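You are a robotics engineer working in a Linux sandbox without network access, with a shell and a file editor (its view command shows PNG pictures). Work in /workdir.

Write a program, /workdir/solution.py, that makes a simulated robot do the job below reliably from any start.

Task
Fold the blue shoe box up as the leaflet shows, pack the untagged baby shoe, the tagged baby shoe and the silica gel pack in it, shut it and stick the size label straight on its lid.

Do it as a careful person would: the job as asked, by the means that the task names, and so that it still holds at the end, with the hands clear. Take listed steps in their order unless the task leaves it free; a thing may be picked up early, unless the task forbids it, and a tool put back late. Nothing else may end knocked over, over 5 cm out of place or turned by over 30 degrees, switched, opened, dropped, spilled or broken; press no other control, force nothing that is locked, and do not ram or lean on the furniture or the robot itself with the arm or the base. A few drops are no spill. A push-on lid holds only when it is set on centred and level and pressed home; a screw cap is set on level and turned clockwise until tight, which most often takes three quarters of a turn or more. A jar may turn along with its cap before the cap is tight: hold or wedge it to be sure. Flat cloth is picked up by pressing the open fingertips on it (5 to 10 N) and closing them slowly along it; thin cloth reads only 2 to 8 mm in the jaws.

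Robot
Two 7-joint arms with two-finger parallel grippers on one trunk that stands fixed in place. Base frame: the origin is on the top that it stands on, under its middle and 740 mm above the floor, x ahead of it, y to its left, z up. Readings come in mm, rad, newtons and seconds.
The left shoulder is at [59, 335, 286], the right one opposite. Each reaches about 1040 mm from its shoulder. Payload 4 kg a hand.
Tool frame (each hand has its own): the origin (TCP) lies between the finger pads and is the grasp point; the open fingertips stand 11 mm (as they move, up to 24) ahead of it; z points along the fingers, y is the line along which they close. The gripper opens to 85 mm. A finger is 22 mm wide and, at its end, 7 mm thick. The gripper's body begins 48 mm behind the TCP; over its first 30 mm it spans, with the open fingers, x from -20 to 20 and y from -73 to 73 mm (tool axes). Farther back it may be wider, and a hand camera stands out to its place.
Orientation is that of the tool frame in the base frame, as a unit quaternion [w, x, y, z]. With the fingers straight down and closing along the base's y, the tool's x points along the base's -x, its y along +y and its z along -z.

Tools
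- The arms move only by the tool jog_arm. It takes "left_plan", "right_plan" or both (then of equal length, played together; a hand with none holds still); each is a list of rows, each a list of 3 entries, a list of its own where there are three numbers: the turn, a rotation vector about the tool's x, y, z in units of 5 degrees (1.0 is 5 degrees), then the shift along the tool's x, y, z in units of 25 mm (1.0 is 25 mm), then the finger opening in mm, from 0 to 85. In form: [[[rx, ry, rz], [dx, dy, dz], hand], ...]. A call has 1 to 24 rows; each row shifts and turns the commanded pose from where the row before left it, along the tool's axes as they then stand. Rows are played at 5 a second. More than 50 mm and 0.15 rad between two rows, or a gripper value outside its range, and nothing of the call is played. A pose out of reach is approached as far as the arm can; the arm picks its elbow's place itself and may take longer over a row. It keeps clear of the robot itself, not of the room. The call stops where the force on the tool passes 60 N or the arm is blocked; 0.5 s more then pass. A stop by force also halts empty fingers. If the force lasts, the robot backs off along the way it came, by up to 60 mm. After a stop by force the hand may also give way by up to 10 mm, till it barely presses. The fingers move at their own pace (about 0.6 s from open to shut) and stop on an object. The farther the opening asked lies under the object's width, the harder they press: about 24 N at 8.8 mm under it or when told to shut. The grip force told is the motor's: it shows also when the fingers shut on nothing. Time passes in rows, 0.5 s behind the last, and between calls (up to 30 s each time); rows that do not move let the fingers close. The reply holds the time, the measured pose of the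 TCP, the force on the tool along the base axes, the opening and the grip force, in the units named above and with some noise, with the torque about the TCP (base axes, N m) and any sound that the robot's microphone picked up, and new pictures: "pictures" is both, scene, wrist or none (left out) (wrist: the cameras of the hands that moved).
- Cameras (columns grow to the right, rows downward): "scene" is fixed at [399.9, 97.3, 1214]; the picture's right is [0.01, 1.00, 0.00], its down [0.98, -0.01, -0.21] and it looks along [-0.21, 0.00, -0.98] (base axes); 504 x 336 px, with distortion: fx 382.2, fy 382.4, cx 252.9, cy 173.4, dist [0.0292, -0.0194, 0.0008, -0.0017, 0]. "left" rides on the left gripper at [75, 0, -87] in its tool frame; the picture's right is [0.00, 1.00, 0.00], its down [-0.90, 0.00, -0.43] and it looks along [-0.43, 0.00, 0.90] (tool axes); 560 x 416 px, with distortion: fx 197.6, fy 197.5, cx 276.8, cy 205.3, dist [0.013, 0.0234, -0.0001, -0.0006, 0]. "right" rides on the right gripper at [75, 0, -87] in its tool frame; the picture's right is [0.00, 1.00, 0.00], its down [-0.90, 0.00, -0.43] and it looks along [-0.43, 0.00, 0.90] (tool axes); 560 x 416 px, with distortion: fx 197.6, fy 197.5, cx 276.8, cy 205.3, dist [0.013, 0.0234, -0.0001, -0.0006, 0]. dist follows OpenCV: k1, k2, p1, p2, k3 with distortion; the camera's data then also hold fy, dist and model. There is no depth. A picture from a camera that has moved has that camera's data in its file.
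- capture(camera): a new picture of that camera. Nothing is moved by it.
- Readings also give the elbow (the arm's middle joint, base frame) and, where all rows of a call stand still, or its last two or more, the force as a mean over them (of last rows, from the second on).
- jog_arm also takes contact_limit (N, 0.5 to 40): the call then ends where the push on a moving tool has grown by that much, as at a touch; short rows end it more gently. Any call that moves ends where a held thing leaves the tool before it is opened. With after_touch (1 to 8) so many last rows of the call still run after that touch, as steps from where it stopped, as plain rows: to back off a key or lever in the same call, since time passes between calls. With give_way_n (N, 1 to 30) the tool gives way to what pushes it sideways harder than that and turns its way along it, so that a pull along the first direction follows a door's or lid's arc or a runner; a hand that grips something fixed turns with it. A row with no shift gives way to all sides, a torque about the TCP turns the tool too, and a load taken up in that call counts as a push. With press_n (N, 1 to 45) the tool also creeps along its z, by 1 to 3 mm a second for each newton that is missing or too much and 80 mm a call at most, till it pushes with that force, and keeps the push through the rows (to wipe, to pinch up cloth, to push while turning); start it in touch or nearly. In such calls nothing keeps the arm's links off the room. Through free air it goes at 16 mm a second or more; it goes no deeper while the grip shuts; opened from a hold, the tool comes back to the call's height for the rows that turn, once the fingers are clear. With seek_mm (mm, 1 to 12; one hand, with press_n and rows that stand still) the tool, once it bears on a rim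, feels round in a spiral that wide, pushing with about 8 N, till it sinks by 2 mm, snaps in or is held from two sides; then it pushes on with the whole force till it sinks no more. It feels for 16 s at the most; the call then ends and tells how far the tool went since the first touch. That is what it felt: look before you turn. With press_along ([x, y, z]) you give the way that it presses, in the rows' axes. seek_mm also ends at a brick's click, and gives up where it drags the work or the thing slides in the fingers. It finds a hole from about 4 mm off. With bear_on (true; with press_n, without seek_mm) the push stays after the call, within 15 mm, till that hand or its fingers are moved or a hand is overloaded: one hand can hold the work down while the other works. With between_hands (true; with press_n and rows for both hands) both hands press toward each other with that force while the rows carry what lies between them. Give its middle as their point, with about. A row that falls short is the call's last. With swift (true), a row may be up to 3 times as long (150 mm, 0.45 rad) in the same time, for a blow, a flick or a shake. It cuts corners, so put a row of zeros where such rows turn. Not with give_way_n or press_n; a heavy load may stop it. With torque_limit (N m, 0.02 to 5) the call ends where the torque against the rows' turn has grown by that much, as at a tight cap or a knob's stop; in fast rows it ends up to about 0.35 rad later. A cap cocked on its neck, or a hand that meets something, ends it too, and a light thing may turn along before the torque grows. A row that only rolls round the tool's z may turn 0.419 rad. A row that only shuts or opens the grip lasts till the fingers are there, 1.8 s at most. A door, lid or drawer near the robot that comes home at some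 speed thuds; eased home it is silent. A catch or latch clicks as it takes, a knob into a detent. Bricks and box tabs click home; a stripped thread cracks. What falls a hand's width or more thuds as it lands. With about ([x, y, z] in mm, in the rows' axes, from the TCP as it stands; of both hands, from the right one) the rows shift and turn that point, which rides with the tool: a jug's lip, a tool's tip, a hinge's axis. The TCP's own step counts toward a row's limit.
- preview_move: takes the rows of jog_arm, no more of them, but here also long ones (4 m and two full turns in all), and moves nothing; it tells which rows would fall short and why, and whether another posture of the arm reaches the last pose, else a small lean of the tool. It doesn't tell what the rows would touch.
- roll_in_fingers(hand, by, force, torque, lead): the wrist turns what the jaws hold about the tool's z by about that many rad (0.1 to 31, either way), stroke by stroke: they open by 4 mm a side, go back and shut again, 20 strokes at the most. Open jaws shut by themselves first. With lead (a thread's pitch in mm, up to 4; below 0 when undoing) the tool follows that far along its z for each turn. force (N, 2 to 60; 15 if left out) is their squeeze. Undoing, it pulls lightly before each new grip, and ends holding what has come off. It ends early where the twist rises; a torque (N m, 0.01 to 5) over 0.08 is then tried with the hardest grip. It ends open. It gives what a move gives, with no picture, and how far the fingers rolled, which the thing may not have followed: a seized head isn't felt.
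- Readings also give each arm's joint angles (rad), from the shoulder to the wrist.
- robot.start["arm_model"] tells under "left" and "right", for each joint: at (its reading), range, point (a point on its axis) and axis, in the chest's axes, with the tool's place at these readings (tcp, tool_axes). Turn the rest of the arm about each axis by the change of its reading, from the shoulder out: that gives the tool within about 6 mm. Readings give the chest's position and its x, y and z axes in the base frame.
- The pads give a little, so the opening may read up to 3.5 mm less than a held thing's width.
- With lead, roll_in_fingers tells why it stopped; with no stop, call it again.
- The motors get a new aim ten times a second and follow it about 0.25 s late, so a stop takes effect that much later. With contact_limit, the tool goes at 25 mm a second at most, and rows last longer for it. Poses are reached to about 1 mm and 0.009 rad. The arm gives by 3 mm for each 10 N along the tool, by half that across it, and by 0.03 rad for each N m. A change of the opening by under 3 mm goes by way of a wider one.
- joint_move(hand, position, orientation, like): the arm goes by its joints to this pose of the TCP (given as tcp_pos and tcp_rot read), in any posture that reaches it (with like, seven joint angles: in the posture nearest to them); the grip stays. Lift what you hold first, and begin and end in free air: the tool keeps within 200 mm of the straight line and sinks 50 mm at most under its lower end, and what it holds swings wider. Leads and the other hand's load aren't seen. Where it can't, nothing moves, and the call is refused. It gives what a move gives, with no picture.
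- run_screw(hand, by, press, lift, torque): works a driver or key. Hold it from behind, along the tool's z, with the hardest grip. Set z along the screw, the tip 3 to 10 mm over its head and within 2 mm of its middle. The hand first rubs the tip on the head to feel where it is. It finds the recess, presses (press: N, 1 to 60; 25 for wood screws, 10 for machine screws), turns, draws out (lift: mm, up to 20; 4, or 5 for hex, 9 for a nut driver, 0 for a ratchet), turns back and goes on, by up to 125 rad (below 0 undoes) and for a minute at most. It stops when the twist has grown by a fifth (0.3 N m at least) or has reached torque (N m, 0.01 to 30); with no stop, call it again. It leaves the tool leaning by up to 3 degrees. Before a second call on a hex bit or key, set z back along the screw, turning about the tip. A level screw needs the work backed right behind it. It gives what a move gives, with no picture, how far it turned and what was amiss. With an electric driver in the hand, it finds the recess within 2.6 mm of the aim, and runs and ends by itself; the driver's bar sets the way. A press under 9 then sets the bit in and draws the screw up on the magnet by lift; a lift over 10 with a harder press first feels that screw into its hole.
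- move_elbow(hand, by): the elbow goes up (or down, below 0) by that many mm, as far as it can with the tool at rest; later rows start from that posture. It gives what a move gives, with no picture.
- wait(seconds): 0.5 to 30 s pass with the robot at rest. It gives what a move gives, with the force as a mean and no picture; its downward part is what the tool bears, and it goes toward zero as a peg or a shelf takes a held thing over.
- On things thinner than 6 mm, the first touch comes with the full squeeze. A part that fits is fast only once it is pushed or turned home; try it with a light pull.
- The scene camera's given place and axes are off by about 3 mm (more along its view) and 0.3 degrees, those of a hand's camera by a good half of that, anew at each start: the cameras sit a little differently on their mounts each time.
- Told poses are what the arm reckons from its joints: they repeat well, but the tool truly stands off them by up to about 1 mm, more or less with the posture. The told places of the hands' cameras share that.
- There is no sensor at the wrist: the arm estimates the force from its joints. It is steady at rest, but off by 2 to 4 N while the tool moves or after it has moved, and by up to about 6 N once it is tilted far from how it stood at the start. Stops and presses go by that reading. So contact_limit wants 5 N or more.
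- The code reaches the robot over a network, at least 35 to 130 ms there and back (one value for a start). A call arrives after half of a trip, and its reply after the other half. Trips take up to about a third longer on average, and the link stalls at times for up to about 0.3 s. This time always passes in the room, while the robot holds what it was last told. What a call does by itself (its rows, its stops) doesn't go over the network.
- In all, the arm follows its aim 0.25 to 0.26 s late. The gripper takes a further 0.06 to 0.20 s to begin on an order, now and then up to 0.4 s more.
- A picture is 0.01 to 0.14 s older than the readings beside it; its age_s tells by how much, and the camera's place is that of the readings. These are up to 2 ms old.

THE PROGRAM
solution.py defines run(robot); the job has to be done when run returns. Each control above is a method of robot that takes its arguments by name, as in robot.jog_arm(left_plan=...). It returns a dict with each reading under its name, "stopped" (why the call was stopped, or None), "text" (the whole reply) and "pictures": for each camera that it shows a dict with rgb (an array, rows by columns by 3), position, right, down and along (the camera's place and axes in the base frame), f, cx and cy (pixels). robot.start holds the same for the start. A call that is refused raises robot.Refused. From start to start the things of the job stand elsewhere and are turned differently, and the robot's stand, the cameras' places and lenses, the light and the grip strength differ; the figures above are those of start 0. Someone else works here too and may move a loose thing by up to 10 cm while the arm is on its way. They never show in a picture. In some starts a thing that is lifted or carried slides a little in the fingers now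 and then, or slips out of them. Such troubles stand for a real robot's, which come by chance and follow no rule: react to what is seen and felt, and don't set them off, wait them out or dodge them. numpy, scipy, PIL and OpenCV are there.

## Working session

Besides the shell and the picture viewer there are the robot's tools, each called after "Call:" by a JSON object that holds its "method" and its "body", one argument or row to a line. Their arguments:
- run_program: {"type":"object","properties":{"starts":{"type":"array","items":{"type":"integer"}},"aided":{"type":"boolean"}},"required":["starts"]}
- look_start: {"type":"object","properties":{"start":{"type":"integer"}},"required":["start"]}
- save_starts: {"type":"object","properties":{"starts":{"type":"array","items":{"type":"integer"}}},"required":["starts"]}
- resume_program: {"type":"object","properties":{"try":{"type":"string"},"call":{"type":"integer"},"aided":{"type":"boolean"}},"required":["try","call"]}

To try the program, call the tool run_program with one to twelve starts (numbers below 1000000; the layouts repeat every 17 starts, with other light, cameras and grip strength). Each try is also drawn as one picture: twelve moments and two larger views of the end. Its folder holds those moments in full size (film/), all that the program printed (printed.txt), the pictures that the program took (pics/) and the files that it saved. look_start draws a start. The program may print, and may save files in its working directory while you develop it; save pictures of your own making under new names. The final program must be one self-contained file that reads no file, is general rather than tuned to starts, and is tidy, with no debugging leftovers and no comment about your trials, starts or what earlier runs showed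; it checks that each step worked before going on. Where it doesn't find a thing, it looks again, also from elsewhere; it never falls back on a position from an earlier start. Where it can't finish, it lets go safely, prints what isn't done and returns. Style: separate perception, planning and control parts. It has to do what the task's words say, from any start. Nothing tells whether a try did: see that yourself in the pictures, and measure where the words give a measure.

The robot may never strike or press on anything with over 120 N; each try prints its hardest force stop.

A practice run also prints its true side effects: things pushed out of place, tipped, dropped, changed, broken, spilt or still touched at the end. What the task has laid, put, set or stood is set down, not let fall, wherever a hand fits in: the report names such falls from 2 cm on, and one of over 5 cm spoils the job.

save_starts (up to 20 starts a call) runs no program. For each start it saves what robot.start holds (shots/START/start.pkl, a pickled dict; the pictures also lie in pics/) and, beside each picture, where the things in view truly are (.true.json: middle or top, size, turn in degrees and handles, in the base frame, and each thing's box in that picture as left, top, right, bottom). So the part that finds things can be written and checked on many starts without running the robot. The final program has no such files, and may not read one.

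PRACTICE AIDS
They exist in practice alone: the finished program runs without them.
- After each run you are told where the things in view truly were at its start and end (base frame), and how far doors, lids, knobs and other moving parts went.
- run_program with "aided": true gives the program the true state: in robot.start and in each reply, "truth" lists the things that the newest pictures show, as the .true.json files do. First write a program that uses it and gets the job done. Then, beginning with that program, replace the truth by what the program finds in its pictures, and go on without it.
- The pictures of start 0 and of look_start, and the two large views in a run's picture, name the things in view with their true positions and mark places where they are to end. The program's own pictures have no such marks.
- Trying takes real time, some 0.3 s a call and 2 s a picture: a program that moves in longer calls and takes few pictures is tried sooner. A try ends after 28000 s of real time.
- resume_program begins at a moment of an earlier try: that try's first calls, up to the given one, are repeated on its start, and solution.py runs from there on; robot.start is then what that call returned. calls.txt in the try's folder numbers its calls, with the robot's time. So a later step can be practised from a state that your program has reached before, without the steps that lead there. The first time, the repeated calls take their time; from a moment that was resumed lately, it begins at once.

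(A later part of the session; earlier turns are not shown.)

```bash
cd /workdir; cat p/a_geometry.py
```

```text
"""Fold the shoe box, pack two baby shoes and a silica gel pack in it, shut it and label it.

Parts: geometry and models, perception, planning, control, and the job itself.
Lengths are in mm, angles in degrees, forces in N.

The box's frame has its origin in the middle of the floor panel; u runs along the box, v toward the
lid. A side of the box is +1 or -1, the sign of u.
"""
import copy
import itertools
import math
import re
from contextlib import suppress
from typing import NamedTuple

import cv2
import numpy as np
from scipy import ndimage
from scipy.spatial import ConvexHull
from scipy.spatial.transform import Rotation

# ======================================================================================
# Geometry and models
# ======================================================================================

HANDS = ('left', 'right')
SHOULDER = {'left': np.array([59., 335., 286.]), 'right': np.array([59., -335., 286.])}
UPPER_ARM, FOREARM, WRIST_TO_TCP = 420.8, 314.4, 309.5
STAND_RODS = [(np.array(one, float), np.array(two, float), radius) for one, two, radius in (
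    ((60, 330, 0), (60, 330, 300), 48), ((60, -330, 0), (60, -330, 300), 48),
    ((0, 0, 0), (0, 0, 40), 50), ((0, 0, 100), (-125, 0, 600), 25))]
FRONT, BACK = -90, 90                      # azimuths in the box's frame


class Trouble(Exception):
    """A step did not work."""


class OutOfReach(Trouble):
    """An arm fell well short of a pose."""

    def __init__(self, hand):
        super().__init__(f'a pose was out of reach of the {hand} hand')
        self.hand = hand


class Blocked(Trouble):
    """A move was stopped by force."""


class Slipped(Trouble):
    """A carried thing has left the fingers."""


def vec(*values):
    return np.array(values, float)


def sin(angle):
    return math.sin(math.radians(angle))


def cos(angle):
    return math.cos(math.radians(angle))


def wrap(angle):
    return (angle + 180) % 360 - 180


def norm(vectors):
    return np.linalg.norm(vectors, axis=-1)


def by_cost(entry):
    return entry[0]


def other(hand):
    return 'left' if hand == 'right' else 'right'


def outward(side):
    """The azimuth that points away from the box on this side."""
    return 90 - 90 * side


def spin(angle):
    return np.array([[cos(angle), -sin(angle), 0], [sin(angle), cos(angle), 0], [0, 0, 1]])


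def lean(azimuth, angle):
    """The turn that tips the top of an upright thing toward the azimuth."""
    tip_over = np.array([[cos(angle), 0, sin(angle)], [0, 1, 0], [-sin(angle), 0, cos(angle)]])
    return spin(azimuth) @ tip_over @ spin(-azimuth)


def down(camera):
    """The tool's orientation with the fingers straight down and its camera toward this azimuth."""
    return spin(camera + 180) @ np.diag([-1., 1., -1.])


def fingertip(width):
    """How far the fingertips stand ahead of the TCP at this opening."""
    return 11.2 + 0.963 * (math.sqrt(56.7 ** 2 - (width / 2 - 5.5) ** 2) - 43)


class Way(NamedTuple):
    """A waypoint: pose of the TCP and opening, reached in at least `rows` rows of at most `step` mm."""
    p: np.ndarray
    R: np.ndarray
    width: float
    step: float = 45
    rows: int = 1

    def opened(self, width, rows=3):
        return Way(self.p, self.R, width, self.step, rows)

    def drawn_back(self, distance, step=45):
        return Way(self.p - self.R[:, 2] * distance, self.R, self.width, step)

    def shifted(self, shift, step=45):
        return Way(self.p + np.asarray(shift, float), self.R, self.width, step)

    def turned(self, turn, about):
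        return Way(about + turn @ (self.p - about), turn @ self.R, self.width)

    def apart(self, way):
        """The distance between two poses; a turn counts by how far it moves a point 100 mm from its axis."""
        return norm(self.p - way.p) + 100 * Rotation.from_matrix(self.R.T @ way.R).magnitude()

    def paced(self, step):
        return self._replace(step=step)


def stacked(ways):
    return np.array([way.p for way in ways]), np.array([way.R for way in ways])


def tcp_at(point, R, width, **pace):
    return Way(vec(*point), R, width, **pace)


def tips_at(point, R, width, finger=0, **pace):
    """Put the point between the fingertips, or on the pad of one finger (+1, -1: the tool's y)."""
    return Way(vec(*point) - R @ vec(0, finger * width / 2, fingertip(width)), R, width, **pace)


class Frame(NamedTuple):
    """Where a thing stands on the table."""
    x: float
    y: float
    yaw: float

    @property
    def origin(self):
        return vec(self.x, self.y, 0)

    def place(self, points):
        return np.asarray(points, float) @ spin(self.yaw).T + self.origin

    def local(self, points):
        return (np.asarray(points, float) - self.origin) @ spin(self.yaw)

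    def way(self, way):
        return way._replace(p=self.place(way.p), R=spin(self.yaw) @ way.R)

    def frame(self, inner):
        return Frame(*self.place(inner.origin)[:2], wrap(self.yaw + inner.yaw))

    def inverse(self):
        return Frame(*self.local(np.zeros(3))[:2], -self.yaw)

    def toward(self, goal, share):
        return Frame(self.x + (goal.x - self.x) * share, self.y + (goal.y - self.y) * share,
                     self.yaw + wrap(goal.yaw - self.yaw) * share)

    def distance(self, goal):
        """About how far the ends of the box move between the two."""
        return math.hypot(goal.x - self.x, goal.y - self.y) + 2.5 * abs(wrap(goal.yaw - self.yaw))


BASE = Frame(0, 0, 0)


def _box_panels():
    """name: (parent, a point on its crease, direction away from the crease, outline when flat)."""
    def band(near, far, half):
        return [(half, near), (half, far), (-half, far), (-half, near)]

    panels = {
        'floor': (None, None, None, band(-66.5, 66.5, 108)),
        'front': ('floor', (0, -66.5), FRONT, band(-66.5, -141.5, 105)),
        'back': ('floor', (0, 66.5), BACK, band(66.5, 142, 105)),
        'lid': ('back', (0, 142), BACK, band(142, 271, 97)),
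        'flap': ('lid', (0, 271), BACK, band(271, 340.3, 93)),
    }
    ear = [(105, 69), (168, 69), (168, 123), (143, 137.5), (105, 139.5)]
    for side in (1, -1):
        for name, parent, crease, outline in (
                ('front ear', 'front', 105, [(u, -v) for u, v in ear]),
                ('back ear', 'back', 105, ear),
                ('wing', 'lid', 97, [(97, 143), (130, 156), (146, 173), (164, 199), (164, 242), (97, 266)]),
                ('outer', 'floor', 108, [(108, -68), (183, -68), (183, 68), (108, 68)]),
                ('top', ('outer', side), 183, [(183, -65), (190, -65), (190, 65), (183, 65)]),
                ('inner', ('top', side), 190, [(190, -63.5), (264, -61), (264, 61), (190, 63.5)])):
            panels[name, side] = (parent, (crease * side, 0), outward(side), [(u * side, v) for u, v in outline])
    return panels


PANELS = _box_panels()
CARD = 3.


def panel_poses(folds):
    """Turn and shift of each panel from its flat place, for these crease angles."""
    poses = {'floor': (np.eye(3), np.zeros(3))}
    for name, (parent, crease, azimuth, _) in PANELS.items():
        if parent is not None:
            turn, crease = lean(azimuth, -folds.get(name, 0)), vec(*crease, CARD / 2)
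            R, shift = poses[parent]
            poses[name] = (R @ turn, R @ (crease - turn @ crease) + shift)
    return poses


def panel_outlines(folds, level=CARD / 2):
    """The outline of each panel in the box's frame, at this level within the card."""
    return {name: np.array([(u, v, level) for u, v in PANELS[name][3]]) @ R.T + shift
            for name, (R, shift) in panel_poses(folds).items()}


def side_folded(side):
    return {(name, side): 90 for name in ('front ear', 'back ear', 'outer', 'top', 'inner')}


WALLS_UP = {'front': 86, 'back': 85}
OPEN_BOX = {'front': 88, 'back': 85, **side_folded(1), **side_folded(-1)}
SHUT_BOX = {**OPEN_BOX, 'front': 89, 'back': 88, 'lid': 93, 'flap': 87, ('wing', 1): 89, ('wing', -1): 89}

UNTAGGED, TAGGED, GEL, LABEL = 'untagged shoe', 'tagged shoe', 'silica gel pack', 'size label'
SHOE_SIZE, GEL_SIZE, FEEDER_SIZE = (54, 135, 62), (40, 30, 25), (120, 118, 75)
LABEL_SIZE, LABEL_HEIGHT = (102, 92), 75
FEEDER_BEHIND = 37                          # the feeder's middle lies this far behind the label's


def thing_blocks(name):
    """Middle and size of the blocks that a thing fills, in its own frame."""
    if name == LABEL:
        return [((0, FEEDER_BEHIND, FEEDER_SIZE[2] / 2), FEEDER_SIZE), ((0, 0, LABEL_HEIGHT), (*LABEL_SIZE, 4))]
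    size = GEL_SIZE if name == GEL else SHOE_SIZE
    return [((0, 0, size[2] / 2), size)]


def hand_spheres(width):
    """Middles (tool frame) and radii of spheres that cover a hand and its wrist."""
    half, tip = width / 2, fingertip(width)
    spheres = [(0, 0, -72, 28), (0, 0, -112, 42), (0, 0, -155, 47), (0, 0, -205, 47), (0, 0, -255, 47),
               (0, 0, -WRIST_TO_TCP, 55), (82, 0, -97, 27), (-40, 0, -102, 24)]
    for s in (1, -1):
        spheres += [(0, s * (half + 3), tip - 10, 11), (0, s * (half + 5), tip - 28, 12),
                    (0, s * (half + 16), tip - 48, 17), (0, s * (44 + half / 4), -62, 20), (58, s * 22, -155, 29)]
    spheres = np.array(spheres, float)
    return spheres[:, :3], spheres[:, 3]


def hand_cloud(ways):
    """The spheres of a hand at all these waypoints."""
    middles, radii = [], []
    for way in ways:
        middle, radius = hand_spheres(way.width)
        middles.append(middle @ way.R.T + way.p)
        radii.append(radius)
    return np.vstack(middles), np.concatenate(radii)


def wrist_and_forearm(hand, p, R):
    """The wrist as seen from the shoulder, and the way the forearm points with the elbow up. Works on stacks of poses."""
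    wrist = p - WRIST_TO_TCP * R[..., 2] - SHOULDER[hand]
    distance = norm(wrist)[..., None]
    along = wrist / distance
    cone = np.arccos(np.clip((FOREARM ** 2 + distance ** 2 - UPPER_ARM ** 2) / (2 * FOREARM * distance), -1, 1))
    up = vec(0, 0, 1) - along * along[..., 2:]
    return wrist, along * np.cos(cone) - up / norm(up)[..., None] * np.sin(cone)


def arm_cloud(hand, ways):
    """The spheres of a hand and its forearm at all these waypoints."""
    (middles, radii), (wrist, forearm) = hand_cloud(ways), wrist_and_forearm(hand, *stacked(ways))
    more = np.vstack([SHOULDER[hand] + wrist - forearm * back for back in (75, 150, 225, 300)])
    return np.vstack([middles, more]), np.append(radii, np.full(len(more), 48))


def whole_arm(hand, way, elbow=None):
    """Spheres round a whole arm. Where the elbow's place is only reckoned, they are larger toward it."""
    (middles, radii), (wrist, forearm) = hand_cloud([way]), wrist_and_forearm(hand, way.p, way.R)
    doubt, elbow = (30, wrist - forearm * FOREARM) if elbow is None else (5, elbow - SHOULDER[hand])
    shares = vec(0.25, 0.5, 0.75, 1)[:, None]
    more = SHOULDER[hand] + np.vstack([wrist + (elbow - wrist) * shares, elbow * shares])
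    return np.vstack([middles, more]), np.concatenate([radii, *[48 + doubt * shares[:, 0]] * 2])


def elbow_lean(hand, p, R):
    """How far the elbow stands out from over the shoulder toward the wrist. Near zero, the first joints may wind up."""
    wrist, forearm = wrist_and_forearm(hand, p, R)
    return ((wrist - forearm * FOREARM)[..., :2] * wrist[..., :2]).sum(-1) / norm(wrist[..., :2])


def arm_posture(hand, p, R):
    """Wrist distance from the shoulder, least bend of the wrist, and roll of the last joint.

    The roll is 0 where the camera faces the way the forearm points.
    """
    wrist, forearm = wrist_and_forearm(hand, p, R)
    distance = norm(wrist)
    to_hand, to_forearm = (np.arccos(np.clip((wrist * axis).sum(-1) / distance, -1, 1)) for axis in (R[..., 2], forearm))
    roll = np.arctan2((forearm * R[..., 1]).sum(-1), (forearm * R[..., 0]).sum(-1))
    return distance, np.degrees(to_hand - to_forearm), np.degrees(roll)


def reach_margin(hand, p, R):
    """Roughly how many mm the poses lie inside what the arm reaches."""
    distance, bend, _ = arm_posture(hand, p, R)
    return np.minimum(np.minimum(distance - 255, 712 - distance), 4 * (110 - bend))


def straight(start, goal):
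    """Waypoints, one to a row, on the straight way between two."""
    turn = Rotation.from_matrix(start.R.T @ goal.R).as_rotvec()
    rows = max(goal.rows, math.ceil(norm(goal.p - start.p) / goal.step), math.ceil(norm(turn) / 0.14))
    return [Way(start.p + (goal.p - start.p) * share, start.R @ Rotation.from_rotvec(turn * share).as_matrix(),
                goal.width) for share in np.arange(1, rows + 1) / rows]


def in_rows(start, ways):
    rows = []
    for way in ways:
        rows += straight(rows[-1] if rows else start, way)
    return rows
```

View /workdir/v/a.png

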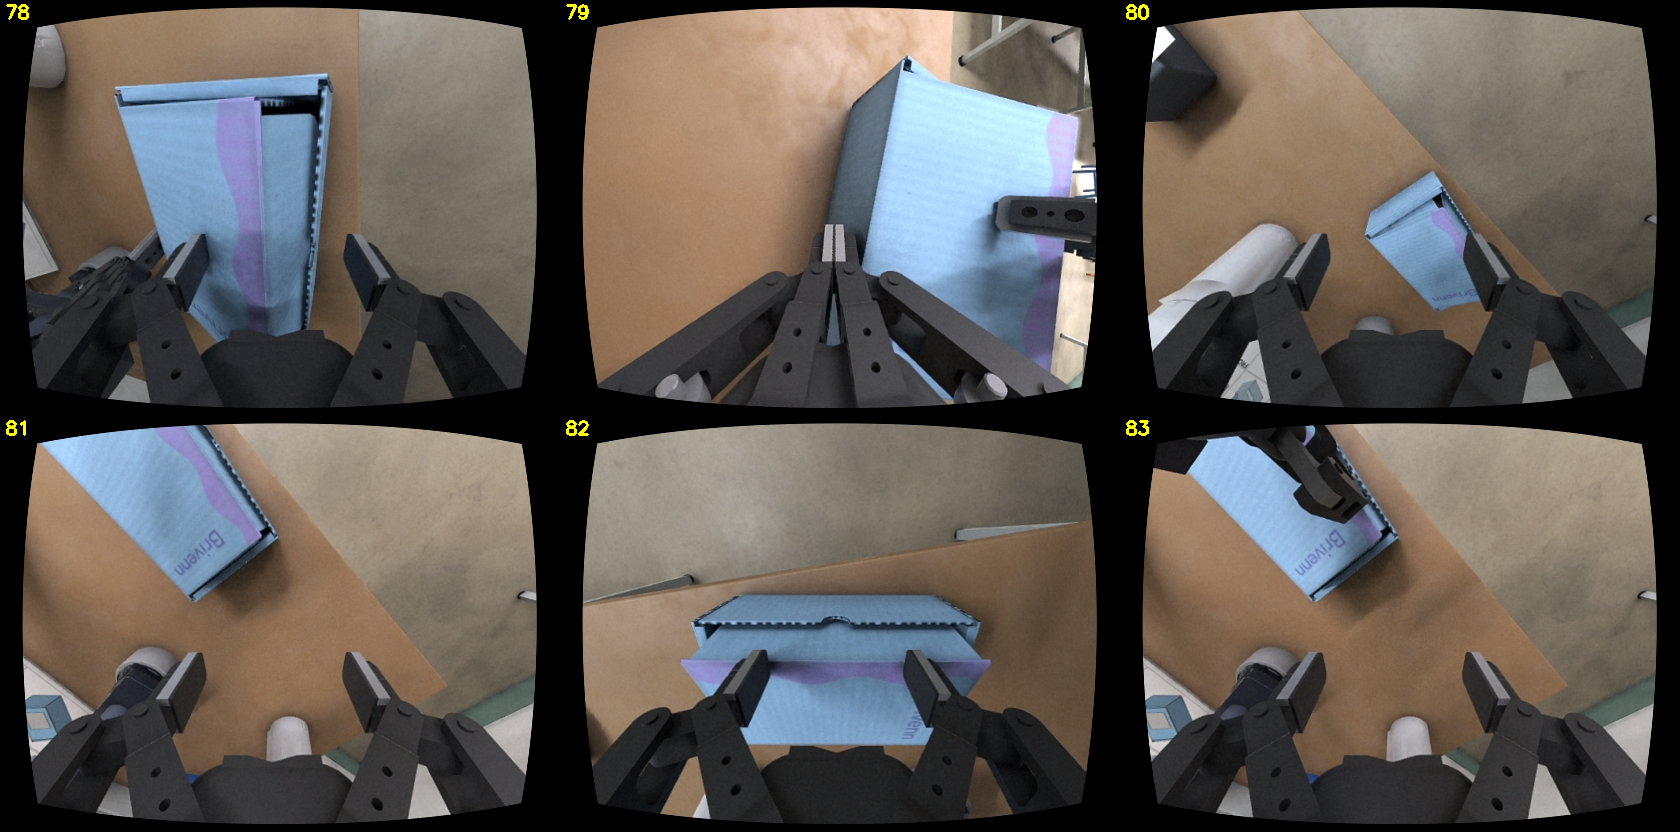

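```bash
cd /workdir; cat p/c4_handling.py
```

```text
# ======================================================================================
# Planning: looking, packing and labelling
# ======================================================================================

# x, y, z and camera azimuth of the left hand; the right hand's places are their mirror images
LOOKOUTS = ((300, 330, 420, 0), (330, 560, 330, 40), (520, 330, 350, 130), (120, 650, 330, -60), (420, 170, 330, 100))
PARKED = (400, 600, 330, 40)


def lookout(hand, place):
    x, y, z, camera = place
    return on_hand(hand, tcp_at((x, y, z), down(camera), 85))


def on_hand(hand, way):
    """The left hand's waypoint, mirrored for the right hand."""
    return way if hand == 'left' else way._replace(p=way.p * (1, -1, 1), R=way.R * np.outer((1, -1, 1), (1, -1, 1)))


def viewpoint(point, distance, solids, now, rolls):
    """One of the hands in `now`, and a waypoint from which its camera sees the point at this distance."""
    choices = []
    for hand, camera, (azimuth, tilt) in itertools.product(
            now, range(0, 360, 45), [(0, 0), *itertools.product(range(0, 360, 45), (15, 30))]):
        way = tips_at(point, lean(azimuth, tilt) @ down(camera), 85).drawn_back(distance)
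        effort = norm(way.p - now[hand].p) / 42 + abs(arm_posture(hand, way.p, way.R)[2] - rolls[hand]) / 8
        choices.append((tilt + effort + awkwardness(hand, [way], solids, 30), hand, way))
    return min(choices, key=by_cost)[1:]


class Grasp(NamedTuple):
    """How a hand takes a thing (its own frame) and where it puts it down (the box's frame)."""
    cost: float
    hand: str
    open: Way
    shut: Way
    loose: Way
    slot: Frame

    def above(self):
        return self.open.drawn_back(110)

    def near(self):
        return self.open.drawn_back(50)

    def over_slot(self, height, **pace):
        """The shut hand in the box's frame, with the thing this high over the table."""
        return self.slot.way(self.shut.shifted((0, 0, height), **pace))

    def at_thing(self, frame):
        return [frame.way(way) for way in (self.above(), self.near(), self.open, self.shut)]

    def at_slot(self, frame):
        return [frame.way(way) for way in (self.over_slot(105), *self.leave(4))]

    def leave(self, level):
        loose = self.slot.way(self.loose.shifted((0, 0, level)))
        return [loose._replace(rows=3), loose.drawn_back(45, step=15), loose.drawn_back(45).shifted((0, 0, 80))]


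def grasp_choices(name, toes, row):
    """Effort, waypoints (open, shut, loose) and slot of each grasp, for shoes whose toes point to side `toes`.

    A shoe is pinched by that side of its collar which will face the middle of the box, and lies in
    the front or the back row (-1, +1). The gel pack lies ahead of the toes.
    """
    for tilt in (0, 15, -15, 30, -30):
        if name == GEL:
            for camera, turn in itertools.product(range(0, 360, 90), (0, 180)):
                R, width = lean(camera, tilt) @ down(camera), 40 if camera % 180 else 30
                slot = Frame(toes * (69 if width == 40 else 72), -2, turn - camera)
                if tilt * cos(turn) * toes <= 0:
                    yield (abs(tilt) + 8 * (width == 30),
                           [tips_at((0, 0, 9 + 6 * sin(abs(tilt))), R, width + play) for play in (22, -6, 8)], slot)
        else:
            for camera in (FRONT, BACK):
                z = 36 if tilt else 32
                point, R = (16 * toes * row, -29.5 - (52 - z) * sin(tilt) / cos(tilt), z), lean(BACK, tilt) @ down(camera)
                yield abs(tilt), [tips_at(point, R, width) for width in (22, 0, 18)], Frame(-21 * toes, 27.2 * row, -90 * toes)


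def choose_grasp(name, frame, toes, row, box, around):
    """The handiest grasp of a thing that stands at `frame` amid the solids `around`."""
    walls, choices = box_solids(box, OPEN_BOX) + STAND, []
    for hand, (effort, ways, slot) in itertools.product(HANDS, grasp_choices(name, toes, row)):
        grasp = Grasp(effort, hand, *ways, slot)
        choices.append(grasp._replace(cost=effort + awkwardness(hand, grasp.at_thing(frame), around)
                                      + awkwardness(hand, grasp.at_slot(box), walls, 0)))
    return min(choices, key=by_cost)


def choose_packing(things, box, around):
    """The side that the toes point to, and each thing's row."""
    def cost(choice):
        return sum(choose_grasp(name, things[name], choice[0], row, box, around(name)).cost for name, row in choice[1].items())

    return min(((toes, {UNTAGGED: row, TAGGED: -row, GEL: 0}) for toes in (1, -1) for row in (1, -1)), key=cost)


def choose_spot(name, frame, busy, around):
    """The handiest grasp that sets a thing down on a free spot of the table, far from the busy points."""
    def cost(spot):
        return (norm(spot - frame.origin) / 30 + 2 * short(110, around.clutter.inside(spot))
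                + short(170, around.clearance(spot[None] + (0, 0, 30))) + short(230, norm(busy - spot).min()))

    spots = sorted(((cost(spot), spot) for spot in (vec(x, y, 0) for x in range(0, 850, 40) for y in range(-760, 761, 40))), key=by_cost)
    choices = []
    for hand in HANDS:
        grasps = [Grasp(effort, hand, *ways, frame) for row in (1, -1) for effort, ways, _ in grasp_choices(name, 1, row)]
        grasps = [grasp._replace(cost=grasp.cost + awkwardness(hand, grasp.at_thing(frame), around)) for grasp in grasps]
        for grasp, (effort, spot), turn in itertools.product(sorted(grasps, key=by_cost)[:2], spots[:80], (0, 60, -60)):
            grasp = grasp._replace(slot=Frame(*spot[:2], wrap(frame.yaw + turn)))
            choices.append(grasp._replace(cost=grasp.cost + effort + abs(turn) / 20 + awkwardness(hand, grasp.at_slot(BASE), around)))
    return min(choices, key=by_cost)


NUDGE = 40                                  # the feeder may be pushed this far and still counts as in its place


class Nudge(NamedTuple):
    """Open fingers push the feeder low down on the side at this azimuth. Waypoints are in the label's frame."""
    hand: str
    azimuth: int
    camera: int
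    tilt: int

    def beside(self, gap, z, **pace):
        point = vec(0, FEEDER_BEHIND, z) + spin(self.azimuth)[:, 0] * (FEEDER_SIZE[0] / 2 + 11 + gap)
        return tips_at(point, lean(self.azimuth, self.tilt) @ down(self.azimuth + self.camera), 70, **pace)

    def above(self):
        return self.beside(14, 160)

    def lower(self):
        return self.beside(14, 24, step=15)

    def push(self):
        return [self.beside(-NUDGE, 24, step=5), self.beside(14 - NUDGE, 24, step=8), self.beside(14 - NUDGE, 160)]

    def shift(self):
        return Frame(*(5 - NUDGE) * spin(self.azimuth)[:2, 0], 0)


def choose_nudge(frame, azimuth, around):
    """Cost and hand of the handiest push on this side of the feeder."""
    nudges = [Nudge(hand, azimuth, camera, tilt) for hand in HANDS for camera in (0, 180) for tilt in (5, 15, 30)]
    return min(((nudge.tilt / 3 + awkwardness(nudge.hand, [frame.way(way) for way in (nudge.lower(), *nudge.push())], around), nudge)
                for nudge in nudges), key=by_cost)


def choose_clearing(box, things, table):
    """How to make room for the folding: the pivot for turning the blank, if need be, an option for each thing, and the busy points."""
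    blank, pivot, path = box_cloud([{}]), None, [box]
    options = {name: [Option(0, frame), Option(55, None)] for name, frame in things.items()}
    options[LABEL].pop()
    around = room_amid({**things, LABEL: None}, table) + STAND + box_solids(box, {})
    for azimuth in (0, 90, 180):
        cost, nudge = choose_nudge(things[LABEL], azimuth, around)
        frame = things[LABEL].frame(nudge.shift())
        if around.clearance(frame.place([(x, FEEDER_BEHIND + y, 20) for x in (-60, 0, 60) for y in (-60, 0, 60)])) > 20:
            options[LABEL].append(Option(65 + cost, frame, nudge))
    if faces_away(box):
        pivot = choose_pivot(box, table, things)
        path += turning_path(box, pivot)
        for name in (UNTAGGED, TAGGED, GEL):
            if min(thing_solids(name, things[name]).clearance(frame.place(blank)) for frame in path[1:]) < 15:
                options[name] = [Option(0, None)]
    stretch, more, chosen = choose_place([first_stretch(side) for side in (1, -1)], path[-1], {}, table, options)
    path += more
    return pivot, chosen, np.vstack([frame.place(blank) for frame in path[::3] + path[-1:]] + [path[-1].place(stretch.hands[0])])


def load_spheres(name, shut):
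    """Spheres round a thing that is held by the waypoint `shut`, in the tool's frame."""
    middles, radius = (vec((0, 0, 12)), 24) if name == GEL else (vec(*((0, y, 30) for y in (-40, 0, 40))), 31)
    return (middles - shut.p) @ shut.R, np.full(len(middles), radius)


def carry(hand, start, roll, goal, gates, solids, other_arm, load):
    """Rows that carry a thing low to the goal, by way of one of the gates (points on the table) if need be."""
    choices = [next(routes(hand, start, roll, goal, solids, other_arm, load))]
    for point in gates:
        gate = goal._replace(p=point + (0, 0, goal.p[2]))
        cost, path = next(routes(hand, start, roll, gate, solids, other_arm, load))
        choices.append((cost + 6 + short(10, reach_margin(hand, gate.p, gate.R)), path + straight(gate, goal.paced(35))))
    return min(choices, key=by_cost)[1]


def backstops(box, folds, side, room):
    """Ways to set one hand's shut fingers behind the back wall while the hand on this side has hold of the lid.

    Each is a detour round the box and the last waypoints before the wall. The handiest comes first.
    """
    hand, walls = hand_on(box, -side), box_solids(box, folds)
    closer = arm_solids(other(hand), box.way(on_side(side, lid_script().work['take'][-1])))

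    def cost(ways, clear):
        placed = [box.way(on_side(side, way)) for way in ways]
        arm, rolls = arm_cloud(hand, placed), np.unwrap(arm_posture(hand, *stacked(placed))[2], period=360)
        return (short(40, arm_margin(hand, *stacked(placed))) + short(np.abs(rolls).max(), 150)
                + short(np.abs(np.diff(rolls)).max(), 18) + short(45, (room + STAND).clearance(*arm))
                + 4 * short(clear, walls.clearance(*arm)) + 1.5 * short(55, closer.clearance(*arm)))

    stops, choices, start = [], [], on_side(-1, wing_script().work['leave'][-1])
    for camera, azimuth, tilt in itertools.product(range(0, 360, 20), (135, 150, 165, 180), (35, 45, 55)):
        R = lean(azimuth, tilt) @ down(camera)
        stop = tips_at((-20, 73.5 + 11 * abs(R[1, 0]) + 7 * abs(R[1, 1]), 56), R, 0, step=10)
        ways = [stop.shifted((0, 20, 0)).drawn_back(50), stop.shifted((0, 15, 0)), stop]
        stops.append((cost(ways, 0), ways))
    for effort, ways in sorted(stops, key=by_cost)[:16]:
        detours = [in_rows(start, [start._replace(p=vec(u, -60, z), width=0), ways[0]._replace(p=vec(u, v, z)), ways[0]])
                   for u, v, z in itertools.product((-170, -220), (20, 90), (160, 210, 260))]
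        choices.append(min(((effort + cost(detour, 20) + len(detour) / 4, detour, ways) for detour in detours), key=by_cost))
    return [[[box.way(on_side(side, way)) for way in run] for run in runs] for _, *runs in sorted(choices, key=by_cost)]


LID_TOP = 76
LABEL_GRIP = 13                             # the label is held this far inside its free edge
LABEL_OVERHANG = 23                         # this much of it stands out over the feeder
FREE_LENGTH = LABEL_SIZE[1] - LABEL_GRIP


class LabelHold(NamedTuple):
    """A hand that pinches the label's free edge, leaning away from it. Waypoints are in the label's frame."""
    hand: str
    camera: int
    tilt: int

    def lower_finger(self, out, z, width=0, **pace):
        """The lower fingertip this far outside the label's free edge."""
        R = lean(FRONT, self.tilt) @ down(self.camera)
        return tips_at((0, -LABEL_SIZE[1] / 2 - out, z), R, width, -1 if R[2, 1] > 0 else 1, **pace)

    def above(self):
        return self.lower_finger(45, 135, 32)

    def take(self):
        """The lower finger comes up under the free edge and bends it up until it lies on the pad."""
        slope = 90 - self.tilt

        def under(angle, width, rows=2):
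            return self.lower_finger(LABEL_OVERHANG * (cos(angle) - 1) - LABEL_GRIP * cos(slope),
                                     LABEL_HEIGHT + LABEL_OVERHANG * sin(angle) - LABEL_GRIP * sin(slope), width, rows=rows)

        low = under(-14, 32)
        return [low.shifted((0, -32, 0)), low.paced(8), under(0, 32), under(slope / 3, 26), under(slope * 2 / 3, 18),
                under(slope - 5, 10), under(slope - 5, 0, rows=4)]

    def peeled(self, z):
        return self.lower_finger(-LABEL_GRIP - 4 - min(12, (z - 92) * 0.6), z, step=4)

    def over_lid(self, height=82):
        return self.lower_finger(-LABEL_GRIP - 12, LID_TOP + height)

    def lay(self):
        """The label is swung down about its far edge."""
        return [self.lower_finger(FREE_LENGTH * cos(angle) - LABEL_SIZE[1], LID_TOP + FREE_LENGTH * sin(angle), step=4)
                for angle in (*range(100 - self.tilt, 12, -10), 9)]

    def leave(self):
        return [self.lay()[-1].opened(6), *(self.lower_finger(out, LID_TOP + 9, 6, step=2) for out in (-3, 8, 20)),
                self.lower_finger(60, LID_TOP + 60, 8, step=15)]

    def load(self):
        """Spheres round the held label, in the tool's frame."""
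        middles = vec(*itertools.product((-34, 0, 34), (0,), fingertip(0) + vec(5, 35, 65)))
        return middles, np.full(len(middles), 24)


def choose_label_hold(label, box, around, taken=None):
    """How the label is taken off the feeder (unless it has been), how it is held over the lid, and its place there."""
    choices = []
    for hand, camera in [taken[:2]] if taken else itertools.product(HANDS, (0, 180)):
        def best(holds, ways):
            return min(((effort + awkwardness(hand, [frame.way(way) for way in ways(hold)], around), hold, frame)
                        for effort, hold, frame in holds), key=by_cost)

        taking = best([(45 - tilt, LabelHold(hand, camera, tilt), label) for tilt in (45, 35, 25)],
                      lambda hold: (hold.above(), *hold.take(), hold.peeled(150)))
        laying = best([((55 - tilt) / 2 + turn / 12, LabelHold(hand, camera, tilt), box.frame(Frame(20, 0, turn)))
                       for tilt in (55, 45, 35) for turn in (0, 180)],
                      lambda hold: (hold.over_lid(), *hold.lay(), hold.leave()[-1]))
        choices.append((taking[0] + laying[0], taking[1], laying[1], box.inverse().frame(laying[2])))
    return min(choices, key=by_cost)[1:]


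class Dabbing(NamedTuple):
    """The other hand's shut fingers pin the label's far half down and then press it on all over."""
    R: np.ndarray

    def over(self, x, y, height, **pace):
        return tips_at((x, y, LID_TOP + tip_corner(self.R) + height), self.R, 0, **pace)

    def above(self):
        return self.over(0, 45, 20).drawn_back(150)

    def pin(self):
        return [self.over(0, 25, 17), self.over(0, 25, -4, step=6)]

    def dabs(self):
        spots = [(x, y) for row, y in enumerate((36, 12, -12, -36)) for x in (39, 13, -13, -39)[::(-1) ** row]]
        return [self.over(0, 25, 8, step=6), *(way for spot in spots for way in (
            self.over(*spot, 8), self.over(*spot, -4, step=6), self.over(*spot, -4), self.over(*spot, 8, step=6))), self.above()]


def dabbings(hold, frame, around):
    """Ways of dabbing beside the hand that holds the label, the handiest first."""
    hand, holding = other(hold.hand), [frame.way(way) for way in (hold.over_lid(), *hold.lay()[::2])]
    solids = around + Solids(rods=[(middle, middle, radius) for middle, radius in zip(*hand_cloud(holding))])
    choices = []
    for camera, (azimuth, tilt) in itertools.product(range(0, 360, 30), [(0, 0), *itertools.product(range(0, 360, 30), (12, 25))]):
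        dabbing = Dabbing(lean(azimuth, tilt) @ down(camera))
        ways = [frame.way(way) for way in (dabbing.above(), dabbing.over(0, 25, 40))]
        corners = [frame.way(dabbing.over(x, y, 0)) for x in (-39, 39) for y in (-36, 36)]
        gap = min(gap_between({hand: [one], hold.hand: [two]}) for one, two in zip(ways, (holding[0], holding[-1])))
        choices.append((3 * short(45, solids.clearance(*arm_cloud(hand, ways))) + short(60, gap) + tilt / 3
                        + short(25, arm_margin(hand, *stacked(ways + corners))) + short(60, elbow_lean(hand, *stacked(ways)).min()) / 4
                        + abs(wrap(camera - BACK)) / 20, dabbing))
    return [dabbing for _, dabbing in sorted(choices, key=by_cost)]
```

```bash
cd /workdir; for f in runs/06[3-9]*/log.txt; do echo -n "$f: "; grep "INBOX.*silic" $f | head -2 | grep -o "silic \[[^]]*\]" | tr '\n' ' '; grep "PACKED.*silica" $f | tail -1; echo; done | grep silic | cut -c1-200; grep -v "^   ? " runs/069_start102/log.txt | sed -n '/== 8/,/== 9/p' | cut -c1-200
```

```text
runs/063_start18/log.txt: silic [ 67.1  -0.1 -90. ]   PACKED#74 silica gel pack True q0.76 n29 [-0.4  8.  -0.2] [ 0.3  0.9 -0.5]
runs/063_start27/log.txt: silic [-67.3  -1.3 -90. ] silic [-67.5  -4.5 -90. ]   PACKED#74 silica gel pack True q1.00 n41 [-0.8  2.2  0.2] [-0.2  0.8  0.1]
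runs/063_start28/log.txt: silic [-68.6  -3.1  89. ] silic [-70.1  -5.9  89. ]   PACKED#69 silica gel pack True q0.98 n40 [-1.7 -0.1 -0.1] [-0.7 -0.9 -0.8]
runs/063_start30/log.txt: silic [-67.1  -0.4  90. ] silic [-68.8  -4.1  89. ]   PACKED#69 silica gel pack True q0.93 n39 [ 0.8 -0.6  0.8] [ 0.9 -1.4  0.3]
runs/063_start36/log.txt: silic [-63.3  -2.   90. ] silic [-64.8  -4.8  89. ]   PACKED#69 silica gel pack True q0.91 n41 [0.3 4.4 0.5] [0.7 4.7 0.3]
runs/063_start37/log.txt: silic [-69.1  -0.   91. ] silic [-70.3  -3.   91. ]   PACKED#72 silica gel pack True q1.00 n42 [0.7 0.1 2.1] [3.8 0.9 1.4]
runs/063_start38/log.txt: silic [ 67.1  -0.4 -90. ] silic [ 66.3  -1.5 -90. ]   PACKED#89 silica gel pack True q1.00 n42 [ 0.6 -2.4 -1. ] [-0.4 -2.5 -0.3]
runs/063_start51/log.txt: silic [72.4 -1.5  1. ] silic [74.6 -4.4  0. ]   PACKED#73 silica gel pack True q1.00 n42 [-0.2 -1.5 -0.3] [ 0.5 -1.   0.3]
runs/063_start58/log.txt: silic [69.4 -2.  91. ] silic [71.  -3.5 92. ]   PACKED#67 silica gel pack True q0.71 n27 [-0.4  4.3  0.5] [-0.7 -0.9  0.9]
runs/063_start60/log.txt: silic [ 67.5  -2.8 -90. ] silic [ 68.   -5.9 -91. ]   PACKED#69 silica gel pack True q0.96 n43 [ 1.6 -2.1 -0.6] [ 0.3 -2.1  0.5]
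runs/063_start84/log.txt: silic [69.1 -0.  91. ] silic [70.3 -3.  91. ]   PACKED#67 silica gel pack True q0.71 n27 [ 0.2  4.  -0. ] [ 0.7 -0.8  0.1]
runs/064_start18/log.txt: silic [67.6 -1.9 90. ]   PACKED#71 silica gel pack True [-0.7 -1.   0.2]
runs/064_start35/log.txt: silic [66.2 -2.  91. ]   PACKED#71 silica gel pack True [ 1.  -2.4  0.6]
runs/064_start39/log.txt: silic [-72.8  -0.4   0. ] silic [-73.5  -2.5  -1. ]   PACKED#73 silica gel pack True [ 0.1 -1.   0.1]
runs/064_start40/log.txt: silic [-70.2   1.2   0. ] silic [-71.4  -2.5  -2. ]   PACKED#77 silica gel pack True [ 1.8  1.6 -0.1]
runs/064_start42/log.txt: silic [ -72.5   -3.6 -180. ] silic [ -73.9   -6.6 -180. ]   PACKED#71 silica gel pack True [-1.  -0.7 -0.1]
runs/064_start44/log.txt: silic [-69.1  -0.   89. ] silic [-71.5  -2.6  89. ]   PACKED#74 silica gel pack True [-1.7  0.2 -0.8]
runs/064_start45/log.txt: silic [-67.4  -2.3  89. ] silic [-69.1  -6.1  89. ]   PACKED#71 silica gel pack True [ 0.8 -1.1 -0.9]
runs/064_start46/log.txt: silic [ 70.4  -1.8 -90. ] silic [ 69.7  -3.9 -90. ]   PACKED#75 silica gel pack True [ 1.2  0.8 -0.5]
runs/064_start47/log.txt: silic [ 67.4  -3.8 -90. ] silic [ 69.2  -5.1 -89. ]   PACKED#71 silica gel pack True [ 1.1 -1.1  0.3]
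runs/064_start66/log.txt: silic [67.6 -1.9 90. ] silic [70.2 -2.8 90. ]   PACKED#67 silica gel pack True [ 0.7 -1.8 -0. ]
runs/067_start52/log.txt: silic [66.8 -1.3 89. ] silic [68.5 -2.7 90. ]   PACKED#71 silica gel pack True [-0.8 -2.3 -0.7]
runs/067_start54/log.txt: silic [-64.8   1.3  91. ] silic [-67.6  -3.3  91. ]   PACKED#72 silica gel pack True [-2.5  3.2  1.1]
runs/067_start55/log.txt: silic [ 67.1  -0.4 -90. ] silic [ 68.4  -3.3 -90. ]   PACKED#69 silica gel pack True [ 0.3  1.3 -0.3]
runs/067_start56/log.txt: silic [  74.    0. -180.] silic [  76.    -1.3 -179. ]   PACKED#72 silica gel pack True [-1.9  1.5 -0.4]
runs/067_start57/log.txt: silic [71.4 -1.6  1. ] silic [73.9 -4.2  1. ]   PACKED#69 silica gel pack True [-0.8  0.2  0.5]
runs/067_start65/log.txt: silic [ 67.6  -3.3 -89. ] silic [ 68.8  -4.1 -89. ]   PACKED#95 silica gel pack True [-0.2  2.1  0.8]
runs/067_start69/log.txt: silic [66.7  0.2 90. ]   PACKED#85 silica gel pack True [-1.5 -1.5 -0.1]
runs/067_start75/log.txt: silic [-67.5  -2.8  90. ] silic [-69.1  -4.9  90. ]   PACKED#67 silica gel pack True [-0.9 -1.3  0. ]
runs/067_start83/log.txt: silic [66.7 -1.6 90. ] silic [67.2 -4.7 90. ]   PACKED#67 silica gel pack True [ 1.3 -1.9 -0.1]
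runs/069_start102/log.txt: silic [ -76.4   -4.3 -180. ]   PACKED#73 silica gel pack True [ 4.   1.2 -0. ]
runs/069_start103/log.txt: silic [ 66.7  -1.9 -90. ] silic [ 68.5   0.3 -90. ]   PACKED#73 silica gel pack True [ 1.5  2.1 -0.3]
runs/069_start104/log.txt: silic [ 66.6  -2.6 -91. ] silic [ 67.9  -5.7 -91. ]   PACKED#69 silica gel pack True [-0.7  2.6 -0.4]
runs/069_start107/log.txt: silic [  70.    -0.4 -180. ] silic [  70.4   -1.8 -180. ]   PACKED#72 silica gel pack True [ 0.1 -0.3  0.2]
runs/069_start110/log.txt: silic [ -72.5   -3.6 -180. ] silic [ -73.    -5.5 -180. ]   PACKED#69 silica gel pack True [ 0.3  1.2 -0.1]
runs/069_start111/log.txt: silic [ 62.6  -1.9 -91. ] silic [ 64.2  -4.1 -91. ]   PACKED#87 silica gel pack True [ 0.9 -6.  -0.5]
runs/069_start112/log.txt: silic [-69.2  -1.  -90. ] silic [-69.6  -3.  -90. ]   PACKED#74 silica gel pack True [-1.5 -0.8 -0.1]
runs/069_start113/log.txt: silic [-65.1  -0.7  90. ] silic [-66.7  -5.6  90. ]   PACKED#73 silica gel pack True [-0.1  4.1  0.5]
runs/069_start114/log.txt: silic [ 67.3  -1.3 -89. ] silic [ 68.8  -4.1 -89. ]   PACKED#75 silica gel pack True [0.6 1.6 0.5]
runs/069_start115/log.txt: silic [ 66.7  -1.6 -90. ] silic [ 66.   -5.6 -90. ]   PACKED#71 silica gel pack True [-0.6 -3.2  0.1]
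runs/069_start116/log.txt: silic [ 67.9   0.8 -90. ] silic [ 69.6  -3.  -89. ]   PACKED#107 silica gel pack True [ 2.   1.6 -0.4]
runs/069_start118/log.txt: silic [69.1 -0.  92. ] silic [71.3 -2.9 92. ]   PACKED#75 silica gel pack True [ 0.5 -0.1  1.2]
== 8 pack the silica gel pack call 209 t444
 210 t449 come_to> 18 l [ 94. -75. 140.] r44 j-0.2/-0.3 el48 r [ 400. -600.  330.] r13 j0.5/0.8 el76
  TRUE left [-1.1 -0.4  0.5] 0.41
  SEE#69 silica gel pack True (array([ 94.4, -75.7, 127.7]), array([-0.8,  0.1, -0.3])) ([94.0, -75.0, 13.0], 128.0, 0)
 212 t451 come_to> 1 l [ 94. -76. 140.] r44 j-0.2/-0.3 el51 r [ 400. -600.  330.] r13 j0.5/0.8 el76
  TRUE left [0. 0. 0.] 0.38
 213 t452 pick_up 2 l e[-0.7 -0.5  0.3] F[-1.  2.  1.] w52.1 r46
  NEAR#70 silica gel pack q1.00 n56 [ 0.4  0.  -0. ] [ 0.8 -0.1  0.3]
 215 t455 pick_up 6 l e[-0.8 -0.7  0.4] F[-0.  1. -0.] w52.1 r48
 216 t457 pick_up 6 l e[-1.8 -0.6  0.3] F[ 1.  1. -0.] w30.0 r47
 217 t462 carry_over_slot> 22 l [287.  52. 138.] r121 j0.2/0.3 el31
  LOOK#71 pack moved[-0.5  0.2 -0.4] err[-0.4 -1.   0. ] q0.90 n104 0.2s front=90/- back=85/- rfe=90/- rbe=90/- ro=90/- rt=90/- ri=90/- lfe=90/90 lbe=90/90 lo=89/90 lt=90/88 li=90/92 
 220 t464 set_down 3 l e[-2.  -1.2 -0.5] F[-0.  2. -2.] w30.0 r120
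 221 t468 set_down 7 l e[-1.8 -1.1 -0.6] F[ 1.  3. -1.] w30.0 r114
 222 t471 set_down 8 l e[-1.6 -0.8 -0.2] F[ 0.  3. -0.] w38.0 r122
  PACKED#73 silica gel pack True [ 4.   1.2 -0. ]
  INBOX untag [22.7 32.4 91. ] z[3.0, 65.0] tilt0 tagge [ 23.1 -27.4  92. ] z[3.0, 65.0] tilt0 silic [ -76.4   -4.3 -180. ] z[3.0, 28.0] tilt0
== 9 shut the box call 223 t471
```

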